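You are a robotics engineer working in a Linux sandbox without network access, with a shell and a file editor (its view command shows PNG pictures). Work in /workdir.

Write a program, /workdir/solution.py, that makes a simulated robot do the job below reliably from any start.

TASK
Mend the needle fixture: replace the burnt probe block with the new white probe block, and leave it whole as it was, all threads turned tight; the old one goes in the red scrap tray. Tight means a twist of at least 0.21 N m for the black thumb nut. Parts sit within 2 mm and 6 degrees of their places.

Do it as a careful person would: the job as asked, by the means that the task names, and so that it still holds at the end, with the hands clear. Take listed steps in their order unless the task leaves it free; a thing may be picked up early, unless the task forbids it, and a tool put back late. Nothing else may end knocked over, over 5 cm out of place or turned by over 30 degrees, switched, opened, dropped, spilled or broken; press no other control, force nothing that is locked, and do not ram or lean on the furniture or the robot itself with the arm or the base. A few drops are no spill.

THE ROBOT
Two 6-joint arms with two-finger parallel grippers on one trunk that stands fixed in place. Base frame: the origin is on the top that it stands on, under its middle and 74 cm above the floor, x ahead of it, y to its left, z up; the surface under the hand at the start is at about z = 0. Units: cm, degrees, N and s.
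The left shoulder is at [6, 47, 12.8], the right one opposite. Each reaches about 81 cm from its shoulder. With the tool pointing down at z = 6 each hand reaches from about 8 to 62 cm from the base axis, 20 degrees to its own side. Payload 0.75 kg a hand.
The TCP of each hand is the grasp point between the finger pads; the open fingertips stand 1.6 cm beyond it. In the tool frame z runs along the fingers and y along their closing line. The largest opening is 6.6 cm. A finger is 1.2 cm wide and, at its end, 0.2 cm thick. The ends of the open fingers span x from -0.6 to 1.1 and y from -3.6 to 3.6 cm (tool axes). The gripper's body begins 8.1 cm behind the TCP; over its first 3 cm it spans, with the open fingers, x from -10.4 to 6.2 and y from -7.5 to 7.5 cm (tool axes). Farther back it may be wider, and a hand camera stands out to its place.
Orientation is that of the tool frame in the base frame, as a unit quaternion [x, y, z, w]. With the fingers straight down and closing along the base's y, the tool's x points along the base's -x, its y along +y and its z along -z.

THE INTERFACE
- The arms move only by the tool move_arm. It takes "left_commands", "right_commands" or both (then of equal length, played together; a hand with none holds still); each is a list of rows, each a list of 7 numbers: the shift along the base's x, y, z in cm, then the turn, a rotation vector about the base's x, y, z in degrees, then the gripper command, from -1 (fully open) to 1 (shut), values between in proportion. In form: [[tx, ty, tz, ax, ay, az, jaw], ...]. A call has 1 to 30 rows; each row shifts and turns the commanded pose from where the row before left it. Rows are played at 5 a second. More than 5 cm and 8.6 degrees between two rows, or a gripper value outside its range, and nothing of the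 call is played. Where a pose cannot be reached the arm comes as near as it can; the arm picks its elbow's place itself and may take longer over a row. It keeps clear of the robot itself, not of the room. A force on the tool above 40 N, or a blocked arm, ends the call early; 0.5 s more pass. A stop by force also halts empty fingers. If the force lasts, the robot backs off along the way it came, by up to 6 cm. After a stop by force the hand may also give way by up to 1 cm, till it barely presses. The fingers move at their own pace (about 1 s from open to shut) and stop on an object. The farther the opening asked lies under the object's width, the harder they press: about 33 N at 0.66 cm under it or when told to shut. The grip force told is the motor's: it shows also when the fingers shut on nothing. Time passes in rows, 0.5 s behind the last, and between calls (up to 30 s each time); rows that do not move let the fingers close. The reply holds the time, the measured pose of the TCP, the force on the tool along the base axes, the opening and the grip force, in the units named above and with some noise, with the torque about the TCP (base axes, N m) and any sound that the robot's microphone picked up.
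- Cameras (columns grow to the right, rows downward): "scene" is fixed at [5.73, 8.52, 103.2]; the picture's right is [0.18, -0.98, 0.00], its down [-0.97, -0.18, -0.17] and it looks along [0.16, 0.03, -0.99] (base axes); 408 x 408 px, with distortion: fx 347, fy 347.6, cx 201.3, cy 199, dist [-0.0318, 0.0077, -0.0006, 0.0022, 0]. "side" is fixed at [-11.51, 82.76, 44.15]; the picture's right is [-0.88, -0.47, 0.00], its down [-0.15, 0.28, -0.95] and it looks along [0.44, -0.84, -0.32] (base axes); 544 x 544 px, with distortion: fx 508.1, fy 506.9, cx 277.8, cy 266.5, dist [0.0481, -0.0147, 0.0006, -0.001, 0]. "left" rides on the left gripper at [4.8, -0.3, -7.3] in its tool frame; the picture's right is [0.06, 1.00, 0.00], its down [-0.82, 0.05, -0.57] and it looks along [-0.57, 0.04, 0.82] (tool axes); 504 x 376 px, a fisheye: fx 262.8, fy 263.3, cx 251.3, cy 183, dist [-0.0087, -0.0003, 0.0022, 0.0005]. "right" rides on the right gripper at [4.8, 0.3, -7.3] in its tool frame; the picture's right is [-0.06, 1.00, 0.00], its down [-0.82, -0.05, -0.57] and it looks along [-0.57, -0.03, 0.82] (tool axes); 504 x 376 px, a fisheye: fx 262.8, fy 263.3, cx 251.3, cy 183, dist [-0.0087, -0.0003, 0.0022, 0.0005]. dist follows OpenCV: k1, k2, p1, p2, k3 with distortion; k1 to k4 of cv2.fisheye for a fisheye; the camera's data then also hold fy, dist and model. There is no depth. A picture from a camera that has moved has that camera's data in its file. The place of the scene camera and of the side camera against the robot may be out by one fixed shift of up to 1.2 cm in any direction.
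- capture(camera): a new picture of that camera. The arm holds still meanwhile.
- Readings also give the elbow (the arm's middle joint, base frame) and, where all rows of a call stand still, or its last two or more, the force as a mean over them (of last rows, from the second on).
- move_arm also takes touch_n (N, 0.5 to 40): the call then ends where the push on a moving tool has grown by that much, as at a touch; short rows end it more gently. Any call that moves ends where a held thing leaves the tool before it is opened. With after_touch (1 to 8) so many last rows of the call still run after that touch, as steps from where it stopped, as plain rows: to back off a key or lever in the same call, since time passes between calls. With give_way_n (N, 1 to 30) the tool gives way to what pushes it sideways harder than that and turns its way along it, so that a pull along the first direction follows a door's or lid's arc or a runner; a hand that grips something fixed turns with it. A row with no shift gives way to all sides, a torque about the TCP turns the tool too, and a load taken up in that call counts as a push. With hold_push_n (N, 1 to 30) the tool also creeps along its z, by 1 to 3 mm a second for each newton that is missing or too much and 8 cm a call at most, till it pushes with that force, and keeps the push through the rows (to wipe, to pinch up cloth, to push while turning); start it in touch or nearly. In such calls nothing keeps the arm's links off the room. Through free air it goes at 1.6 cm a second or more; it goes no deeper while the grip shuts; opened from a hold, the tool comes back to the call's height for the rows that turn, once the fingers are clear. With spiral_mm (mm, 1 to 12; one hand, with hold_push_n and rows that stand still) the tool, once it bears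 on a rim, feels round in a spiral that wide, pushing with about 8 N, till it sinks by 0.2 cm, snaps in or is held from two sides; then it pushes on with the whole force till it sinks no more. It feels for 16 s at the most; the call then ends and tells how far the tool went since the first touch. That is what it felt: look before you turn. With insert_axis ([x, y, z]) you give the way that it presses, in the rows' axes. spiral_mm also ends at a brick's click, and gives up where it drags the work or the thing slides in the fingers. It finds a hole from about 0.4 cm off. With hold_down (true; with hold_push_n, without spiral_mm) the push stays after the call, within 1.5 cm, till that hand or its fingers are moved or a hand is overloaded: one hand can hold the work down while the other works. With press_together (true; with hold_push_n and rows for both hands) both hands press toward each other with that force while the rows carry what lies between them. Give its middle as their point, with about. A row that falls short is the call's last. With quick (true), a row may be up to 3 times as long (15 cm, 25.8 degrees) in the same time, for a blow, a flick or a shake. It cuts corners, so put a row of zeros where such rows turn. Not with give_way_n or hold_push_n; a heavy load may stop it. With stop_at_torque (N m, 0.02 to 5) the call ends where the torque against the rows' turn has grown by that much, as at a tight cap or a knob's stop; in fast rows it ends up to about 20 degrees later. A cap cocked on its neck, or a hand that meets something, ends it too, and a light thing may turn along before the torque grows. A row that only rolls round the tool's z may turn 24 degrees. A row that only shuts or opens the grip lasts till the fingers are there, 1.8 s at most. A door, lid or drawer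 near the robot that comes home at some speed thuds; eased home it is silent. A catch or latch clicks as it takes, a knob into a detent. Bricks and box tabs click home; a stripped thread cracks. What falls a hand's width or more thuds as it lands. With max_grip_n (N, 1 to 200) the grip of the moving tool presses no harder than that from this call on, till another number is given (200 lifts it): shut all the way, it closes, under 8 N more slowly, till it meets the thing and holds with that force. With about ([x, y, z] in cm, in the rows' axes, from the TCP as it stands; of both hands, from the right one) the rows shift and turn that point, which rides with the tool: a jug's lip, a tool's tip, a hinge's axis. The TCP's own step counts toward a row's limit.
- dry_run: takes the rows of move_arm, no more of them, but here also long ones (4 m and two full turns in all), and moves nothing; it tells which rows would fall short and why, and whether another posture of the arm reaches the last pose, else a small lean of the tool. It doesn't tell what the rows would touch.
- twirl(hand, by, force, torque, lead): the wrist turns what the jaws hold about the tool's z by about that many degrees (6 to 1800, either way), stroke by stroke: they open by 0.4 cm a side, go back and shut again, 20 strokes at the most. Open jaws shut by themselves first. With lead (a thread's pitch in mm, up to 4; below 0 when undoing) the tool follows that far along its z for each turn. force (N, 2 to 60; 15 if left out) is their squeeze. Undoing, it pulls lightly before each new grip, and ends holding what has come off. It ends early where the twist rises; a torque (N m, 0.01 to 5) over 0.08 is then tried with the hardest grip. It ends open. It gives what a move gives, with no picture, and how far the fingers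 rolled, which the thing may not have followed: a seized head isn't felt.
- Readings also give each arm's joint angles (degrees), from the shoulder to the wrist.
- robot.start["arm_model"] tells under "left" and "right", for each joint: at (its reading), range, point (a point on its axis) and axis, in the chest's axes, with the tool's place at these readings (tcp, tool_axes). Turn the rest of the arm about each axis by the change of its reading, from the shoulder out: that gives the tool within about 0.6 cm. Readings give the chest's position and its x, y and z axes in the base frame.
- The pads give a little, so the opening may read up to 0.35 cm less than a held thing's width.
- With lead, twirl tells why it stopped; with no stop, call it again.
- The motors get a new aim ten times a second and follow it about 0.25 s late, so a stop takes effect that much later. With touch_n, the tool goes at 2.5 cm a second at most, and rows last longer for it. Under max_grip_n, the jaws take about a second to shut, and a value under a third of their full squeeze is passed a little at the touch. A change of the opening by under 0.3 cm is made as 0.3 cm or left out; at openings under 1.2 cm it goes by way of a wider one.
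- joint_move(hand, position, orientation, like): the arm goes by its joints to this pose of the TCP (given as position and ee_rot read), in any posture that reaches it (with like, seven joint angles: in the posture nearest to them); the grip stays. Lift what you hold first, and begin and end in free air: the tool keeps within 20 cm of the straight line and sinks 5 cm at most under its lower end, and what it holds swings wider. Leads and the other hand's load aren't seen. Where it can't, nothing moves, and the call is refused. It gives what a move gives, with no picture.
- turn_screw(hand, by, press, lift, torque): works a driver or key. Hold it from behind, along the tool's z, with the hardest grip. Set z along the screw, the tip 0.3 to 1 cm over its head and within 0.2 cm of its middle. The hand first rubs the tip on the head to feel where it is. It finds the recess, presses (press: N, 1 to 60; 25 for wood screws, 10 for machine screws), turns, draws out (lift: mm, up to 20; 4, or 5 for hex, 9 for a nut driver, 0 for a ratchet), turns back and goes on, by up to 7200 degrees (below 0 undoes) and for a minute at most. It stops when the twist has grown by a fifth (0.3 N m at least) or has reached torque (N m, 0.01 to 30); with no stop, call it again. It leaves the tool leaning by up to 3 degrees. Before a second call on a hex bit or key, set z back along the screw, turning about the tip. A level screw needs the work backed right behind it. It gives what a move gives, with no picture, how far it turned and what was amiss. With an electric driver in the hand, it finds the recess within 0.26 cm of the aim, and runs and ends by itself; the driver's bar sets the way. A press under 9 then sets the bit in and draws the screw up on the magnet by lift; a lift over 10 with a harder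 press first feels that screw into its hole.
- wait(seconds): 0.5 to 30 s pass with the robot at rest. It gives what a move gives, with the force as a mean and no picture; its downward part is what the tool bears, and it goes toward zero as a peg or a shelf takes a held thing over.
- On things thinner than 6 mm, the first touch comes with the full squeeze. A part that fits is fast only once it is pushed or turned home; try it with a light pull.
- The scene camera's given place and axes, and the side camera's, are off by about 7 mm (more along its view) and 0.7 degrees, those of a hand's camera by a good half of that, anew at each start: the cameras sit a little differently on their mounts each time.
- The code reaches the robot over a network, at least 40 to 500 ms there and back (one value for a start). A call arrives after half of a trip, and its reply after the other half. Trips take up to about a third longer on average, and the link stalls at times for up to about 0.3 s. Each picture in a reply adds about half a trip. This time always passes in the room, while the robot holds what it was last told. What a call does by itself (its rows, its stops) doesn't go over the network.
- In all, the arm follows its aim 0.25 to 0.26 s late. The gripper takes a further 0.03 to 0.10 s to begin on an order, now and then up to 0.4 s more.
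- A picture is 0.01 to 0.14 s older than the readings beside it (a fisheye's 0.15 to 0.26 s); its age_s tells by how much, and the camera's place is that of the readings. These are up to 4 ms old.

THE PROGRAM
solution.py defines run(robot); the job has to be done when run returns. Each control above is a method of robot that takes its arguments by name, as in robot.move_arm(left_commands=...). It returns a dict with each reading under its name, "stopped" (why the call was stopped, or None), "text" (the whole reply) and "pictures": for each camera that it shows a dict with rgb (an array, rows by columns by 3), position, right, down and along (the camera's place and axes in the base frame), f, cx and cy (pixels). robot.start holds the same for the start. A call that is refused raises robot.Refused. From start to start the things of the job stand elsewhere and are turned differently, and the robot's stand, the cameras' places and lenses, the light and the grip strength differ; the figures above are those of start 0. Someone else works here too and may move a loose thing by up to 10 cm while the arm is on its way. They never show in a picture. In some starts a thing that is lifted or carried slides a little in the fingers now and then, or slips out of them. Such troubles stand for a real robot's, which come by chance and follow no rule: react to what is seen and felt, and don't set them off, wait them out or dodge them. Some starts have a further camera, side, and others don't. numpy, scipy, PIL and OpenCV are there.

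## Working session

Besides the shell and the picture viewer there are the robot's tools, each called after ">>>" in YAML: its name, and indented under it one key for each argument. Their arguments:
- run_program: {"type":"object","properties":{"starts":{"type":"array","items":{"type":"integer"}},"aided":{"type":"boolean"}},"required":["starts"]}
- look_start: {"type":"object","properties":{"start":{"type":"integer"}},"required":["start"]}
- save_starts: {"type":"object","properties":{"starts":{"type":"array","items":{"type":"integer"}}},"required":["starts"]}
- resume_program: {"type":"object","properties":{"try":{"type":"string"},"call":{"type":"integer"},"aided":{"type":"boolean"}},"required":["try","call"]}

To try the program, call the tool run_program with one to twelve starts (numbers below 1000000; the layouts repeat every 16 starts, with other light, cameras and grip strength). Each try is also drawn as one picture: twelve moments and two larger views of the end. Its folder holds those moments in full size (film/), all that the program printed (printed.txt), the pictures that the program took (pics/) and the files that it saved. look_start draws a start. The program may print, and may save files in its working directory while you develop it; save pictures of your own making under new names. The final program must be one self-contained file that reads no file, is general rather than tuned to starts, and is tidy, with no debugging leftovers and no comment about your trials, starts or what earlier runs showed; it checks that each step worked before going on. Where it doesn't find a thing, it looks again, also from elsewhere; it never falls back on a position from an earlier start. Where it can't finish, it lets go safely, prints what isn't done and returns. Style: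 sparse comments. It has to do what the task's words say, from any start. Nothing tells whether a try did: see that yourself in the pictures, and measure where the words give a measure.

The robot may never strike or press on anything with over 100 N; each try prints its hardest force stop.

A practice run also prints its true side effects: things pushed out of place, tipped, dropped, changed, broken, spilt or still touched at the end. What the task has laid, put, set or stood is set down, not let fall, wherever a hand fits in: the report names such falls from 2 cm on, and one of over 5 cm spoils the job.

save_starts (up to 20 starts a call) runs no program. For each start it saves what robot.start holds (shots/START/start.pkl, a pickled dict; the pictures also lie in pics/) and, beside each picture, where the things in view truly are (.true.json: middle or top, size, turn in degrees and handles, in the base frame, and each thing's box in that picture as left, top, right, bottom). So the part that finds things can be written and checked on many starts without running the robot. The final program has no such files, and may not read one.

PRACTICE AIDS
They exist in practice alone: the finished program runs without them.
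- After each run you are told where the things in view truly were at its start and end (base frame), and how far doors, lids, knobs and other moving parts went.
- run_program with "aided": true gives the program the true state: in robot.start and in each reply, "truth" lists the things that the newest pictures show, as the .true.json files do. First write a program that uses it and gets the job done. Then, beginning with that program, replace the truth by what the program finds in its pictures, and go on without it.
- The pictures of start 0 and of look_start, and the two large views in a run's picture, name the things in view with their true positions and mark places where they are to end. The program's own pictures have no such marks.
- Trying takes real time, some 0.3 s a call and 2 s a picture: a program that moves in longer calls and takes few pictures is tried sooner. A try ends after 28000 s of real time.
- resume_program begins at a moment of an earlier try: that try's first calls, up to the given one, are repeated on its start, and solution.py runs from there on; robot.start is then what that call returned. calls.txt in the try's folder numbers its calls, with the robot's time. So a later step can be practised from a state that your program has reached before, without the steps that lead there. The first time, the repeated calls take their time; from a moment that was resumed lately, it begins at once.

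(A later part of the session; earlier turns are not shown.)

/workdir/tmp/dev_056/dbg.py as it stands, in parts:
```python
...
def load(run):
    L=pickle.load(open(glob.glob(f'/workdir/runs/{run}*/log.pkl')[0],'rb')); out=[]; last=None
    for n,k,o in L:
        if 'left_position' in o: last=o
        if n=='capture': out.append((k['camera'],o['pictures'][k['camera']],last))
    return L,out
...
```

View /workdir/tmp/b.png

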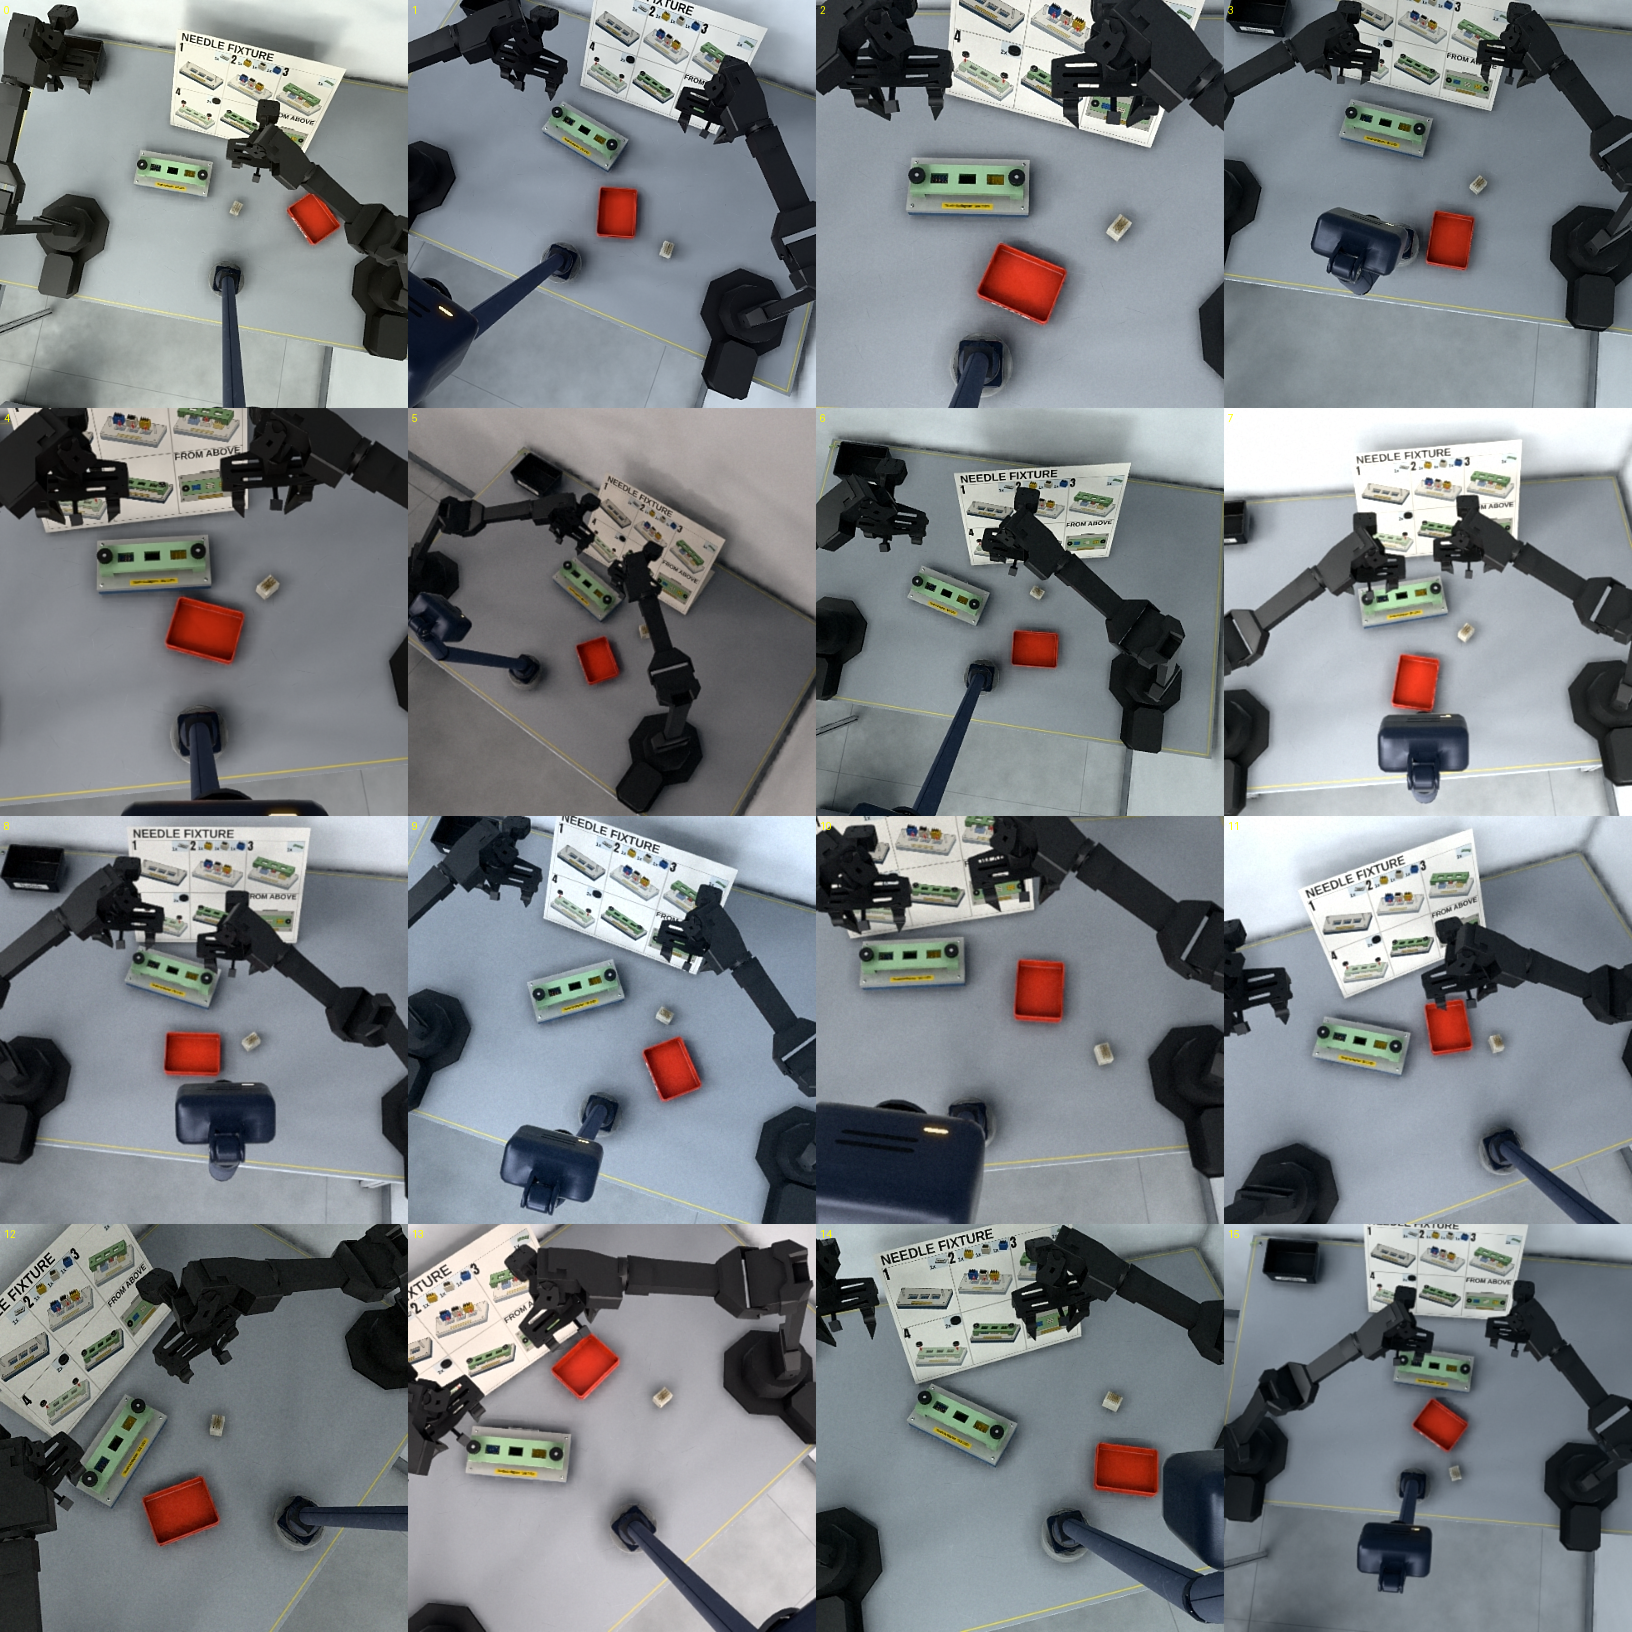

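```bash
cd /workdir && for r in 022_start67 023_start78 024_start83 024_start88 024_start94 037_start162 038_start172; do echo == $r; grep -i "blocked\|force" runs/$r/printed.txt | cut -c1-260 | head -4; done; cat dev/ex.py; cat dev/main.py; cat dev/base.py; python3 - <<'E'
import json
for k in range(16):
    t=json.load(open(f'/workdir/shots/{k}/pics/000_scene.true.json'))
    t=t if isinstance(t,list) else t.get('things',t)
    print(k,[(x['name'][:10],x.get('middle')) for x in t if x['name'].startswith(('white','needle bin'))])
E
```

```text
== 022_start67
stopped in row 3 (left hand): the force on the tool passed its limit at 41 N (the readings are from after the stop); the commanded pose is now the measured one
== 023_start78
stopped in row 8 (right hand): the arm was blocked; the commanded pose is now the measured one
== 024_start83
stopped in row 3 (left hand): the force on the tool passed its limit at 45 N (the readings are from after the stop); the commanded pose is now the measured one
stopped in row 3 (left hand): the force on the tool passed its limit at 44 N (the readings are from after the stop); the commanded pose is now the measured one
stopped in row 3 (left hand): the force on the tool passed its limit at 44 N (the readings are from after the stop); the commanded pose is now the measured one
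stopped in row 3 (left hand): the force on the tool passed its limit at 42 N (the readings are from after the stop); the commanded pose is now the measured one
== 024_start88
stopped in row 3 (left hand): the force on the tool passed its limit at 46 N (the readings are from after the stop); the commanded pose is now the measured one
stopped in row 3 (left hand): the force on the tool passed its limit at 42 N (the readings are from after the stop); the commanded pose is now the measured one
stopped in row 3 (left hand): the force on the tool passed its limit at 47 N (the readings are from after the stop); the commanded pose is now the measured one
stopped in row 3 (left hand): the force on the tool passed its limit at 41 N (the readings are from after the stop); the commanded pose is now the measured one
== 024_start94
stopped in row 5 (left hand): the force on the tool passed its limit at 41 N (the readings are from after the stop); the commanded pose is now the measured one
stopped in row 4 (left hand): the force on the tool passed its limit at 51 N (the readings are from after the stop); the commanded pose is now the measured one
== 037_start162
stopped in row 3 (left hand): the force on the tool passed its limit at 49 N (the readings are from after the stop); the commanded pose is now the measured one
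stopped in row 3 (left hand): the force on the tool passed its limit at 44 N (the readings are from after the stop); the commanded pose is now the measured one
stopped in row 3 (left hand): the force on the tool passed its limit at 42 N (the readings are from after the stop); the commanded pose is now the measured one
stopped in row 3 (left hand): the force on the tool passed its limit at 45 N (the readings are from after the stop); the commanded pose is now the measured one
== 038_start172
stopped in row 3 (left hand): the force on the tool passed its limit at 61 N (the readings are from after the stop); the commanded pose is now the measured one
stopped in row 7 (left hand): the force on the tool passed its limit at 40 N (the readings are from after the stop); the commanded pose is now the measured one
np.set_printoptions(precision=2, suppress=True, linewidth=200)
LINK = [None]
NOTES = []
def say(*a):
    NOTES.append(' '.join(map(str, a)))
def dg(g):
    return np.r_[g[:3], np.degrees(g[3:])]
def note(*a):
    def f(x):
        if isinstance(x, np.ndarray) and x.shape == (4, 4): return str(np.r_[x[:3, 3], np.degrees(yaw_of(x)), lean(x)])
        return f'{x:.2f}' if isinstance(x, (float, np.floating)) else str(x)
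    r = LINK[0]
    say(f'[{r.before + len(r.log) - 1} {r.last["time_s"]:.0f}]', *map(f, a))
def truth(a, names=('black thumb nut', 'green guide plate', 'burnt probe block', 'white probe block', 'needle fixture')):
    if 'truth' not in a.link.start: return
    o = a.link.capture(camera=a.hand)
    say('      truth', ' '.join(f"{t['name'][:5]}{t['centre']}{t['yaw']:.0f}/{t['tilt']}" for t in o.get('truth', []) if t['name'] in names and 'centre' in t))
def MARK(job, name):
    pass
RESUME = None
AIDED = True
DROPS = False
CROWD = False
SLIPS = None
def slips(job, r):
    rng = np.random.default_rng(int(abs(r.start['right_position'][0] * 1000 + r.start['left_position'][1] * 77777)))
    names = SLIPS
    plan = {n: int(rng.integers(*names[n])) for n in names}
    plain = Arm.follow
    step = [None]
    for name in ('unscrew', 'remove_plate', 'scrap_old', 'fit_new', 'fit_plate', 'screw_on'):
        def wrap_(name):
            f = getattr(Job, name)
            def g(self, *a):
                step[0] = name
                return f(self, *a)
            setattr(Job, name, g)
        wrap_(name)
    def follow(self, path, *a, **o):
        if self.held and step[0] in plan:
            plan[step[0]] -= 1
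            if plan[step[0]] < 0:
                del plan[step[0]]
                plain(self, path[:int(rng.integers(1, len(path) + 1))])
                held, self.held = self.held, None
                note('DROPPED', held.name, self.pose)
                self.grip(self.width + 0.9)
                if self.pose[2, 3] - held.hold < 8: self.move(raised(self.pose, 4))
                self.grip(0)
                self.held = held
                truth(self)
                raise Snag('test slip')
        return plain(self, path, *a, **o)
    Arm.follow = follow
def crowd(job, r):
    global turns
    rng = np.random.default_rng(int(abs(r.start['right_position'][0] * 1000 + r.start['left_position'][1] * 77777)))
    orig = turns
    def shove(self, part):
        global turns
        arm = self.nearest(self.fixture)
        self.take(part, arm); self.put(self.free_spot(part, [arm]))
        turns = lambda a, b: orig(360, 180) if (a, b) == (360, 90) else orig(a, b)
        part.turn = np.pi / 2
        try: self.pick(part)
        finally: turns = orig
        g = rng.choice([0.4, 0.7, 1.0, 1.4]); x = rng.uniform(-7, 7)
        spots = [self.fixture @ flat(x, k * (6.5 + g), 0, a) for k in (-1, 1) for a in (0, np.pi)]
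        spot = min(spots, key=lambda T: np.linalg.norm(T[:2, 3]) + abs(arm.roll(T @ inv(arm.in_hand))))
        note('CROWD', part.name, g, spot)
        self.put(spot)
        self.park()
    todo = {'old', 'new'}
    a, b = Job.scrap_old, Job.fit_new
    def scrap_old(self):
        if 'old' in todo:
            todo.remove('old'); self.take_out(self.old, 2.7); shove(self, self.old)
        a(self)
    def fit_new(self):
        if 'new' in todo:
            todo.remove('new'); shove(self, self.new)
        b(self)
    Job.scrap_old, Job.fit_new = scrap_old, fit_new
COCK = False
def cock(job, r):
    rng = np.random.default_rng(int(abs(r.start['right_position'][0] * 1000 + r.start['left_position'][1] * 77777)))
    def drop(self, part, rise, off):
        arm = self.arm
        d = rng.uniform(-1, 1, 2) * off
        arm.settle(self.fixture @ flat(d[0], d[1], 0, 0) @ inv(self.fixture) @ self.seat_goal(part, rise), 0.1, 0.2, 1, 3)
        arm.held = None
        note('DROPPED', part.name, d, arm.pose)
        arm.grip(arm.width + 0.9); arm.move(raised(arm.pose, 4)); arm.grip(0)
        arm.held = part
        truth(arm)
        raise Snag('test slip')
    todo = {job.nuts[0], job.old, job.new, 'nut on'}
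    a, b = Job.lift_out, Job.insert
    def lift_out(self, part, by):
        a(self, part, by)
        if part in todo and part is not self.new:
            todo.remove(part); drop(self, part, 2.0 if part.round else 2.4, 0.1 if part.round else 0.7)
    def insert(self, part, entry, rest):
        key = 'nut on' if part.round else part
        if key in todo:
            todo.remove(key); drop(self, part, 2.0 if part.round else 2.4, 0.1 if part.round else 0.7)
        b(self, part, entry, rest)
    Job.lift_out, Job.insert = lift_out, insert
def drops(job, r):
    rng = np.random.default_rng(int(abs(r.start['right_position'][0] * 1000 + r.start['left_position'][1] * 77777)))
    left = [2]
    plain = Job.insert
    def insert(self, part, entry, rest):
        if part is self.plate and left[0]:
            left[0] -= 1
            d = rng.uniform(-1, 1, 3) * [1.5, 6, 0.2] * (1 if left[0] else 0.2)
            self.travel(self.fixture @ flat(d[0], d[1], 0, d[2]) @ inv(self.fixture) @ self.seat_goal(part, 5))
            self.arm.grip(6.6); self.arm.grip(6.6); self.arm.move(raised(self.arm.pose, 4)); self.arm.grip(0)
            note('DROPPED', d)
            raise Snag('test drop')
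        return plain(self, part, entry, rest)
    Job.insert = insert
HUG = False
def hug(job, r):
    rng = np.random.default_rng(int(abs(r.start['right_position'][0] * 1000 + r.start['left_position'][1] * 77777)))
    a = Job.fit_plate
    todo = [1]
    def fit_plate(self):
        if todo:
            todo.pop()
            part, arm = self.plate, self.nearest(self.fixture)
            self.bring_near(part, arm); self.use(arm)
            g = Job.grasp
            best = None
            for _ in range(400):
                a_, gp, x = rng.choice([0, 0.25, -0.25, 0.1]), rng.choice([0.15, 0.3, 0.5]), rng.uniform(-10, 10)
                k = rng.choice([-1, 1])
                for y in np.arange(7.5, 14, 0.05):
                    T = self.fixture @ flat(x, k * y, 0, a_)
                    P = apply(T, [[u, v, 0] for u in np.arange(-10, 10.1, 0.2) for v in (-2.7, 2.7)])
                    if room(P, self.obstacles(part)[2:4]) > gp: break
                mid = room(apply(T, [[u, v, 0] for u in (-1, 0, 1) for v in (-2.7, 2.7)]), self.obstacles(part)[2:4])
                if T[0, 3] < self.fixture[0, 3] and room(P, self.obstacles(part)[:2] + self.obstacles(part)[4:]) > 0.8 and mid < 0.8 and arm.reaches(T[:3, 3] + 8 * Z):
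                    best = T, k; break
            if best:
                T, k = best
                if abs(wrap(yaw_of(T) - yaw_of(part.pose))) > 1.57: T, k = T @ flat(0, 0, 0, np.pi), -k
                def only(self, arm, part):
                    gr = Part.gripped
                    Part.gripped = lambda s, t, _: gr(s, t, k * RAIL_Y)
                    try: o = g(self, arm, part)
                    finally: Part.gripped = gr
                    return o[0], k * RAIL_Y, RAIL_WIDTH + 1.2, o[3]
                Job.grasp = only
                try: self.pick(part)
                finally: Job.grasp = g
                note('HUG', gp, mid, T, arm.width)
                self.put(T)
                self.park(); part.aside = 0.0
            else: note('HUG none')
        a(self)
    Job.fit_plate = fit_plate
STALE = 0
def stale(job, r):
    rng = np.random.default_rng(int(abs(r.start['right_position'][0] * 1000 + r.start['left_position'][1] * 77777)))
    mode = 1 + int(rng.integers(2)); print('stale mode', mode)
    plain, done = Job.free_spot, set()
    def free_spot(self, part, arms):
        lying = [n for n in self.nuts if n.state == 'lying']
        if not lying: return plain(self, part, arms)
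        nut = lying[-1]
        if mode == 2 and part not in done and (part is not self.plate or nut.pose[0, 3] < 24 and np.hypot(*nut.pose[:2, 3]) > 20):
            done.add(part)
            T = flat(*(nut.pose[:2, 3] + rng.uniform(-1.5, 1.5, 2)), 0, yaw_of(self.arm.pose @ self.arm.in_hand))
            if self.arm.gets_to(T[:3, 3]) and room(apply(T, part.outline()), self.obstacles(nut)) > 1.5:
                print('forced', part.name); return T
        nut.state = 'lost'
        try: T = plain(self, part, arms)
        finally: nut.state = 'lying'
        print(part.name, 'spot', T[:2, 3], 'gap to unknown nut', round(float(outside(nut.pose[:3, 3], (T, *part.size))[0]) - 1.5, 1))
        return T
    Job.free_spot = free_spot
INTRAY = 0
def intray(job, r):
    plain, done = Job.free_spot, set()
    def free_spot(self, part, arms):
        if part is not self.plate and part not in done and self.arm.gets_to(self.tray[:3, 3]) and self.old.state != 'scrapped':
            done.add(part); print('forced into tray', part.name)
            return flat(*self.tray[:2, 3], 0, yaw_of(self.arm.pose @ self.arm.in_hand))
        return plain(self, part, arms)
    Job.free_spot = free_spot
WASH = False
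STOP = 99
def wash(job, r):
    rng = np.random.default_rng(int(abs(r.start['right_position'][0] * 1000 + r.start['left_position'][1] * 77777)))
    level_ = rng.choice([225, 245, 280, 330, 380])
    plain = r.capture
    def capture(camera):
        out = plain(camera=camera)
        if camera == 'scene':
            a = np.asarray(out['pictures']['scene']['rgb'], float)
            out['pictures']['scene']['rgb'] = np.clip(a * level_ / np.median(a), 0, 255).astype(np.uint8)
        return out
    r.capture = capture
    print('wash', level_)
def run(robot):
    r = LINK[0] = Log(robot)
    try:
        first = 0
        if RESUME:
            job, first, r.before = r.restore('/workdir/runs/' + RESUME + '.pkl')
            s0 = r.start; r.start = pickle.load(open(f'/workdir/shots/0/start.pkl', 'rb')); fresh = Job(r); r.start = s0
            for a, b in zip(job.parts, fresh.parts):
                for k, v in vars(b).items():
                    if k not in ('pose', 'turn', 'state', 'measured', 'home') or not hasattr(a, k): setattr(a, k, v)
            for a in job.arms: a.barred = []
            for k, v in vars(fresh).items():
                if not hasattr(job, k): setattr(job, k, v)
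            r.start = dict(r.start, truth=[]) if AIDED else r.start
        else:
            job = Job(r)
        if DROPS: drops(job, r)
        if CROWD: crowd(job, r)
        if COCK: cock(job, r)
        if HUG: hug(job, r)
        if WASH: wash(job, r)
        if INTRAY: intray(job, r)
        if STALE: stale(job, r)
        if SLIPS: slips(job, r)
        for i, (name, step, *args) in list(enumerate(job.steps()))[first:STOP]:
            note('=====', name)
            if not job.attempt(step, *args):
                print('NOT DONE', name); job.withdraw(); return
            r.mark(str(i + 1), (job, i + 1, r.before + len(r.log) - 1))
        job.withdraw(); print('ALL DONE', job.new.pose[:2, 3].round(1), job.tray[:2, 3].round(1), job.fixture[:2, 3].round(1))
    finally:
        r.save()
import pickle, time, copy
import numpy as np
from scipy.spatial.transform import Rotation as Rot

class Log:
    def __init__(s, robot):
        s.r = robot; s.start = robot.start; s.Refused = robot.Refused; s.log = [('start', {}, robot.start)]; s.last = robot.start
    def __getattr__(s, name):
        def f(**k):
            try:
                out = getattr(s.r, name)(**k)
            except s.Refused as e:
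                print('REFUSED', name, e); raise
            s.log.append((name, k, out))
            if 'left_position' in out: s.last = out
            return out
        return f
    def save(s):
        pickle.dump(s.log, open('log.pkl', 'wb')); open('notes.txt', 'w').write('\n'.join(NOTES) + '\n')

    def mark(s, name, state):
        import copyreg, io
        f = io.BytesIO(); p = pickle.Pickler(f); p.persistent_id = lambda o: 'link' if o is s else (o.__name__ if isinstance(o, (type, type(thing))) and globals().get(o.__name__) is o else None)
        p.dump(state); open(f'mark_{name}.pkl', 'wb').write(f.getvalue())
        say('MARK', name, 'call', s.before + len(s.log) - 1)
    def restore(s, path):
        u = pickle.Unpickler(open(path, 'rb')); u.persistent_load = lambda i: s if i == 'link' else globals()[i]
        return u.load()
    before = 0

def thing(o, name):
    return [t for t in o['truth'] if t['name'] == name and 'centre' in t]
0 [('white prob', None), ('needle bin', None)]
1 [('white prob', None)]
2 [('white prob', None)]
3 [('white prob', None)]
4 [('white prob', None)]
5 [('white prob', None)]
6 [('white prob', None)]
7 [('white prob', None)]
8 [('white prob', None)]
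9 [('white prob', None), ('needle bin', None)]
10 [('white prob', None)]
11 [('white prob', None)]
12 [('white prob', None)]
13 [('white prob', None)]
14 [('white prob', None), ('needle bin', None)]
15 [('white prob', None)]
```

```bash
cd /workdir && ls runs/023_start78; cat runs/023_start78/printed.txt | head; python3 - <<'E'
import pickle, json, glob, numpy as np
import os
p='/workdir/runs/023_start78/log.pkl'
if os.path.exists(p):
    L=pickle.load(open(p,'rb'))
    for i,(n,k,o) in enumerate(L):
        if o.get('stopped') and 'blocked' in o['stopped']:
            for j in (i-1,i,i+1):
                oo=L[j][2]
                print(j,L[j][0],oo.get('right_position'),oo.get('right_elbow'),oo.get('right_joint angles'))
    print(min((o['right_elbow'][1],i) for i,(n,k,o) in enumerate(L) if 'right_elbow' in o))
for k in range(16):
    best={}
    for f in glob.glob(f'/workdir/shots/*/pics/*.true.json'):
        s=int(f.split('/')[3])
        if s%16!=k: continue
        t=json.load(open(f)); t=t if isinstance(t,list) else t.get('things',t)
        for x in t:
            if x['name'].startswith(('white','needle bin')) and 'centre' in x: best[x['name'][:10]]=x['centre']
    w=best.get('white prob'); print(k,best, round(np.hypot(w[0]-6,w[1]+47),1))
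E
```

```text
calls.txt
film
film.png
log.pkl
mark_1.pkl
mark_10.pkl
mark_2.pkl
mark_3.pkl
mark_4.pkl
mark_5.pkl
mark_6.pkl
mark_7.pkl
mark_8.pkl
mark_9.pkl
notes.txt
pics
printed.txt
solution.py
stopped in row 8 (right hand): the arm was blocked; the commanded pose is now the measured one
nut tightened to 0.43 N m as read
nut tightened to 0.41 N m as read
ALL DONE
239 move_arm [10.55, -16.87, 7.39] [6.6, -42.1, 43.02] [82.6, -1.9, 0.0, 123.3, -2.1, 58.9, 108.1]
240 move_arm [18.03, -27.68, 11.6] [3.7, -50.92, 43.09] [59.5, -19.7, 0.0, 132.3, -1.6, 68.7, 68.8]
241 capture None None None
(-50.92, 240)
0 {'white prob': [20.7, 0.4, 2.1], 'needle bin': [58.5, 57.0, 3.0]} 49.6
1 {'white prob': [13.5, -23.6, 2.1]} 24.6
2 {'white prob': [24.2, -23.4, 2.1]} 29.8
3 {'white prob': [17.9, -17.5, 2.1]} 31.8
4 {'white prob': [26.6, -15.9, 2.1]} 37.3
5 {'white prob': [32.5, -21.9, 2.1]} 36.5
6 {'white prob': [26.6, -12.3, 2.1], 'needle bin': [58.5, 47.0, 3.0]} 40.4
7 {'white prob': [26.5, -13.2, 2.1]} 39.5
8 {'white prob': [20.4, -5.5, 2.1], 'needle bin': [63.5, 57.0, 3.0]} 43.9
9 {'white prob': [27.7, -7.4, 2.1], 'needle bin': [58.5, 57.0, 3.0]} 45.2
10 {'white prob': [11.8, -27.7, 2.1]} 20.2
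11 {'white prob': [23.5, -8.8, 2.1], 'needle bin': [63.5, 57.0, 3.0]} 42.0
12 {'white prob': [25.2, -6.4, 2.1]} 44.9
13 {'white prob': [17.3, -24.1, 2.1]} 25.5
14 {'white prob': [26.5, -18.7, 2.1], 'needle bin': [58.5, 57.0, 3.0]} 34.9
15 {'white prob': [4.7, -11.4, 2.1]} 35.6
```

```bash
cd /workdir && cp -r dev tmp/dev_065 && sed -n 1,140p dev/parts.py; grep -n "def nudge" -A8 dev/vis.py; grep -n "eased\|cramp\|within_reach\|gets_to\|\.reaches(\|hand_pose\|gripped\|\.aside" dev/job.py dev/arm.py; cat dev/sub.py
```

```text
# the ends of three edges of a finger, in the tool frame with the jaws shut
FINGER = np.array([[0.598, -0.007, 1.662], [-0.305, -0.006, 1.614], [-0.162, 0.011, 1.510],
                   [-2.433, 0.643, -4.751], [0.879, 0.247, 1.585], [1.778, 2.191, -2.902]])
STUD_X, STUD_TOP = 8.8, 7.0
BASE_TOP, POCKET_FLOOR = 3.0, 1.8
PLATE_HEIGHT, BLOCK_HEIGHT, NUT_HEIGHT, NUT_RADIUS, BORE = 2.6, 2.7, 1.5, 1.46, 0.425
NUT_SEAT = BASE_TOP + PLATE_HEIGHT
# the strip of the plate between its windows and its edge
RAIL_Y, RAIL_WIDTH = 1.85, 1.6


def finger_shape(width):
    s = Shape()
    for k in (-1, 1):
        W = (FINGER + [0, width / 2, 0]) * [1, k, 1]
        s.line(W[0], W[1], k * Y, np.zeros(3), DARK, pitch=0.08, trim=0.12)
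        s.line(W[2], W[3], k * Y, np.zeros(3), DARK, pitch=0.15)
        s.line(W[4], W[5], -X, np.zeros(3), DARK, pitch=0.12)
    return s


def finger_mask(view, T, width):
    mask = np.zeros(view.rgb.shape[:2], np.uint8)
    root = [[-3.3, 0.9, -7], [-1, 8, -7], [2.5, 9, -5], [2.3, 2.4, -3.4]]
    outline = np.vstack([FINGER[[0, 1, 3]], root, FINGER[[5, 4]]])
    for k in (-1, 1):
        pts = (outline + [0, width / 2, 0]) * [1, k, 1]
        P = np.vstack([np.linspace(a, b, 12) for a, b in zip(pts, np.roll(pts, -1, 0))])
        cv2.fillPoly(mask, [np.round(view.project(apply(T, P))).astype(np.int32)], 1)
    return cv2.dilate(mask, np.ones((7, 7), np.uint8))


def add_plate(s, z, bores=(-1, 1)):
    top, under = z + PLATE_HEIGHT, z + 1.7
    s.frame(0, 0, top, 10, 2.7, GREEN, crease=ANY)
    s.uprights(0, 0, z, top, 10, 2.7, GREEN)
    for x in (-5, 0, 5):
        s.frame(x, 0, top, 1.54, 0.99, LIGHT, hole=True)
    for k in bores:
        s.ring(k * STUD_X, 0, top, BORE, DARK, count=16)
    for k in (-1, 1):
        s.line([k * 10, -2.7, z], [k * 10, 2.7, z], Z, k * X, GREEN)
        s.line([-7.6, k * 2.7, under], [7.6, k * 2.7, under], Z, k * Y, GREEN)
        for j in (-1, 1):
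            s.line([j * 7.6, k * 2.7, z], [j * 10, k * 2.7, z], Z, k * Y, GREEN)
        s.box(k * STUD_X, 0, z, top, 1.2, 2.7)
    s.box(0, 0, under, top, 10, 2.7)
    return s


def nut_shape():
    s = Shape()
    s.ring(0, 0, NUT_HEIGHT, NUT_RADIUS, DARK, -1, count=48)
    s.ring(0, 0, 0.54, NUT_RADIUS, DARK, 1, count=48)
    s.ring(0, 0, NUT_HEIGHT, BORE, DARK, count=20)
    s.box(0, 0, 0.55, NUT_HEIGHT, 1.0, 1.0)
    return s


def block_shape():
    s = Shape()
    s.frame(0, 0, BLOCK_HEIGHT, 1.8, 1.3, ANY, crease=ANY, pitch=0.15)
    s.uprights(0, 0, 0, BLOCK_HEIGHT, 1.8, 1.3, ANY, pitch=0.2)
    s.belt(0, 0, 0, 1.8, 1.3, Z, ANY, pitch=0.15)
    s.box(0, 0, 0, BLOCK_HEIGHT, 1.8, 1.3)
    s.box(0, 0, BLOCK_HEIGHT, 4.1, 1.4, 0.75)
    return s


def tray_shape():
    s = Shape()
    for n, t, h, w in ((X, Y, 6.5, 5), (Y, X, 5, 6.5)):
        for out in (-n, n):
            rim, foot, wall = h * out + 2.8 * Z, (h - 0.2) * out, out - 0.07 * Z
            s.line(rim - w * t, rim + w * t, -out, Z, RED, hidden=wall, trim=1)
            s.line(foot - w * t, foot + w * t, Z, wall, RED, trim=1.2)
    return s


def fixture_shape(plate, loose=False):
    """The fixture with or without its plate; a loose plate only hides things."""
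    s = Shape()
    s.frame(0, 0, BASE_TOP, 11, 5.2, ANY)
    s.belt(0, 0, POCKET_FLOOR, 11, 5.2, -Z, BLUE, 0.1)
    s.belt(0, 0, 0, 11, 5.2, Z, BLUE, 0.1, weight=0.3)
    s.frame(0, -4.18, BASE_TOP, 4.57, 0.53, YELLOW)
    s.box(0, 0, 0, BASE_TOP, 11, 5.2)
    for k in (-1, 1):
        for j in (-1, 1):
            s.ring(k * 9.98, j * 4.29, 3.28, 0.12, DARK, count=8)
        if plate:
            s.box(k * STUD_X, 0, NUT_SEAT + 0.3, 8.0, 1.3, 1.3)
        else:
            s.frame(k * 5, 0, 4.49, 1.8, 1.3, YELLOW if k > 0 else BLUE, crease=ANY)
            s.box(k * 5, 0, BASE_TOP, 4.49, 1.8, 1.3)
            s.box(k * 5, 0, 4.5, 5.9, 1.3, 0.75)
            s.box(k * STUD_X, 0, BASE_TOP, STUD_TOP, 0.3, 0.3)
    if not plate:
        s.box(0, 0, BASE_TOP, 4.5, 1.8, 1.3)
        s.box(0, 0, 4.5, 5.9, 1.3, 0.75)
    elif loose:
        s.box(0, 0, BASE_TOP, NUT_SEAT, 10.15, 2.85)
    else:
        add_plate(s, BASE_TOP, ())
    return s
165:def nudge(d, pivot):
166-    R = rot(d[3:])
167-    return pose_of(R, d[:3] + pivot - R @ pivot)
168-
169-
170-def edge_slopes(view, T, P, n, pivot):
171-    """How far the points move along their normals as the part shifts and turns about the pivot."""
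172-    Q = apply(T, P)
173-    uv = view.project(Q)
dev/job.py:17:        """`size` is half its length, half its width and its height; it is gripped `hold` above its foot."""
dev/job.py:22:        self.turn = self.aside = 0.0
dev/job.py:25:    def gripped(self, turn, aside):
dev/job.py:26:        """The part as gripped another way: with the hand turned or, for the plate, aside on one of its rails."""
dev/job.py:28:        other.turn, other.aside = turn, aside
dev/job.py:31:    def hand_pose(self, rise=0.0):
dev/job.py:32:        return downward([0, self.aside, self.hold + rise], self.turn)
dev/job.py:39:        return RAIL_WIDTH if self.aside else self.across + 2 * (self.size[0] - self.size[1]) * self.endwise()
dev/job.py:42:        return min(OPENING, self.width() + (1.2 if self.round or self.aside else 1.5))
dev/job.py:134:        goal, here = arm.within_reach(goal), arm.pose
dev/job.py:137:            T = arm.eased(T, 20, max(14 - T[2, 3], 0))
dev/job.py:154:        T = self.arm.eased(T)
dev/job.py:320:        guess, pivot = inv(arm.mount) @ arm.in_hand, part.hand_pose(-1)[:3, 3]
dev/job.py:332:        note('held', f.count, f.share, dg(gap(inv(arm.mount @ f.pose), part.hand_pose())))
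dev/job.py:415:        part.state, part.aside, last = 'lost', 0.0, part.pose
dev/job.py:432:            self.use(self.arm if self.arm and self.arm.gets_to(T[:3, 3]) else self.nearest(T))
dev/job.py:470:        spots = spots[np.all([arm.reaches(spots + 12 * Z) & (arm.distance(spots) > 24) for arm in arms], 0)]
dev/job.py:474:        cost += np.maximum(MAST_BERTH - np.linalg.norm(spots, axis=1), 0) + 2 * self.arm.cramp(spots + 11 * Z)
dev/job.py:477:        hand = apply(part.hand_pose(), hand_points(part.gape() + 0.6))
dev/job.py:496:        if not arm.gets_to(part.pose[:3, 3]):
dev/job.py:506:            trial = part.gripped(turn, aside)
dev/job.py:507:            T, gape = part.pose @ trial.hand_pose(), trial.gape()
dev/job.py:514:            cost += 4 * bool(aside) + 2 * (aside != part.aside)
dev/job.py:535:        self.arm.held, self.arm.in_hand = part, inv(part.hand_pose())
dev/job.py:546:            part.turn, part.aside, opening, goal = grasp
dev/job.py:547:            return opening, arm.eased(goal @ flat(0, 0, -stages[stage][0], 0), 0 if stage else 4)
dev/job.py:597:            if not (part.aside or part is self.new and (part.endwise() or lean(arm.in_hand) > 10)):
dev/job.py:601:        raise Snag(f'the {part.name} is not gripped squarely')
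dev/job.py:657:        goal = self.free_spot(part, [self.arm]) @ part.hand_pose()
dev/job.py:748:            arm.settle(self.fixture @ part.seat @ part.hand_pose(rise), 0.1, 0.2, 1, 4)
dev/job.py:771:                    if clear and arm.reaches(T[:3, 3] + 5 * Z) and abs(arm.roll(T)) < 2.6:
dev/job.py:773:                        options.append((cost + 3 * max(4 - space, 0) + 2 * arm.cramp(T[:3, 3] + 4 * Z), T))
dev/arm.py:98:    def gets_to(self, p):
dev/arm.py:102:        return self.reaches(p + 7 * Z) and np.linalg.norm(nearest) > 8
dev/arm.py:104:    def cramp(self, p):
dev/arm.py:110:    def eased(self, T, most=4.0, rise=0.0):
dev/arm.py:113:        return flat(*(p[:2] - self.shoulder) * min(self.cramp(p + rise * Z), most) / self.distance(p), 0, 0) @ T
dev/arm.py:115:    def within_reach(self, T):
dev/arm.py:152:            ahead = self.chain.solve(self.within_reach(T), q + self.bias) - self.bias
dev/arm.py:165:        note('followed', self.hand, len(path), round(self.distance(self.chain.forward(start)[:3, 3])), round(self.distance(path[-1][:3, 3])), dg(gap(self.pose, self.within_reach(path[-1]))))
def sub(path, pairs):
    path='/workdir/dev/'+path; s=open(path).read()
    for a,b in pairs:
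        assert s.count(a)==1,(path,a,s.count(a))
        s=s.replace(a,b)
    open(path,'w').write(s)
def between(path,a,b,new):
    path='/workdir/dev/'+path; s=open(path).read()
    assert s.count(a)==1,(a,s.count(a)); i=s.index(a); j=s.index(b,i+len(a)) if b else len(s)
    open(path,'w').write(s[:i]+new+s[j:])
```

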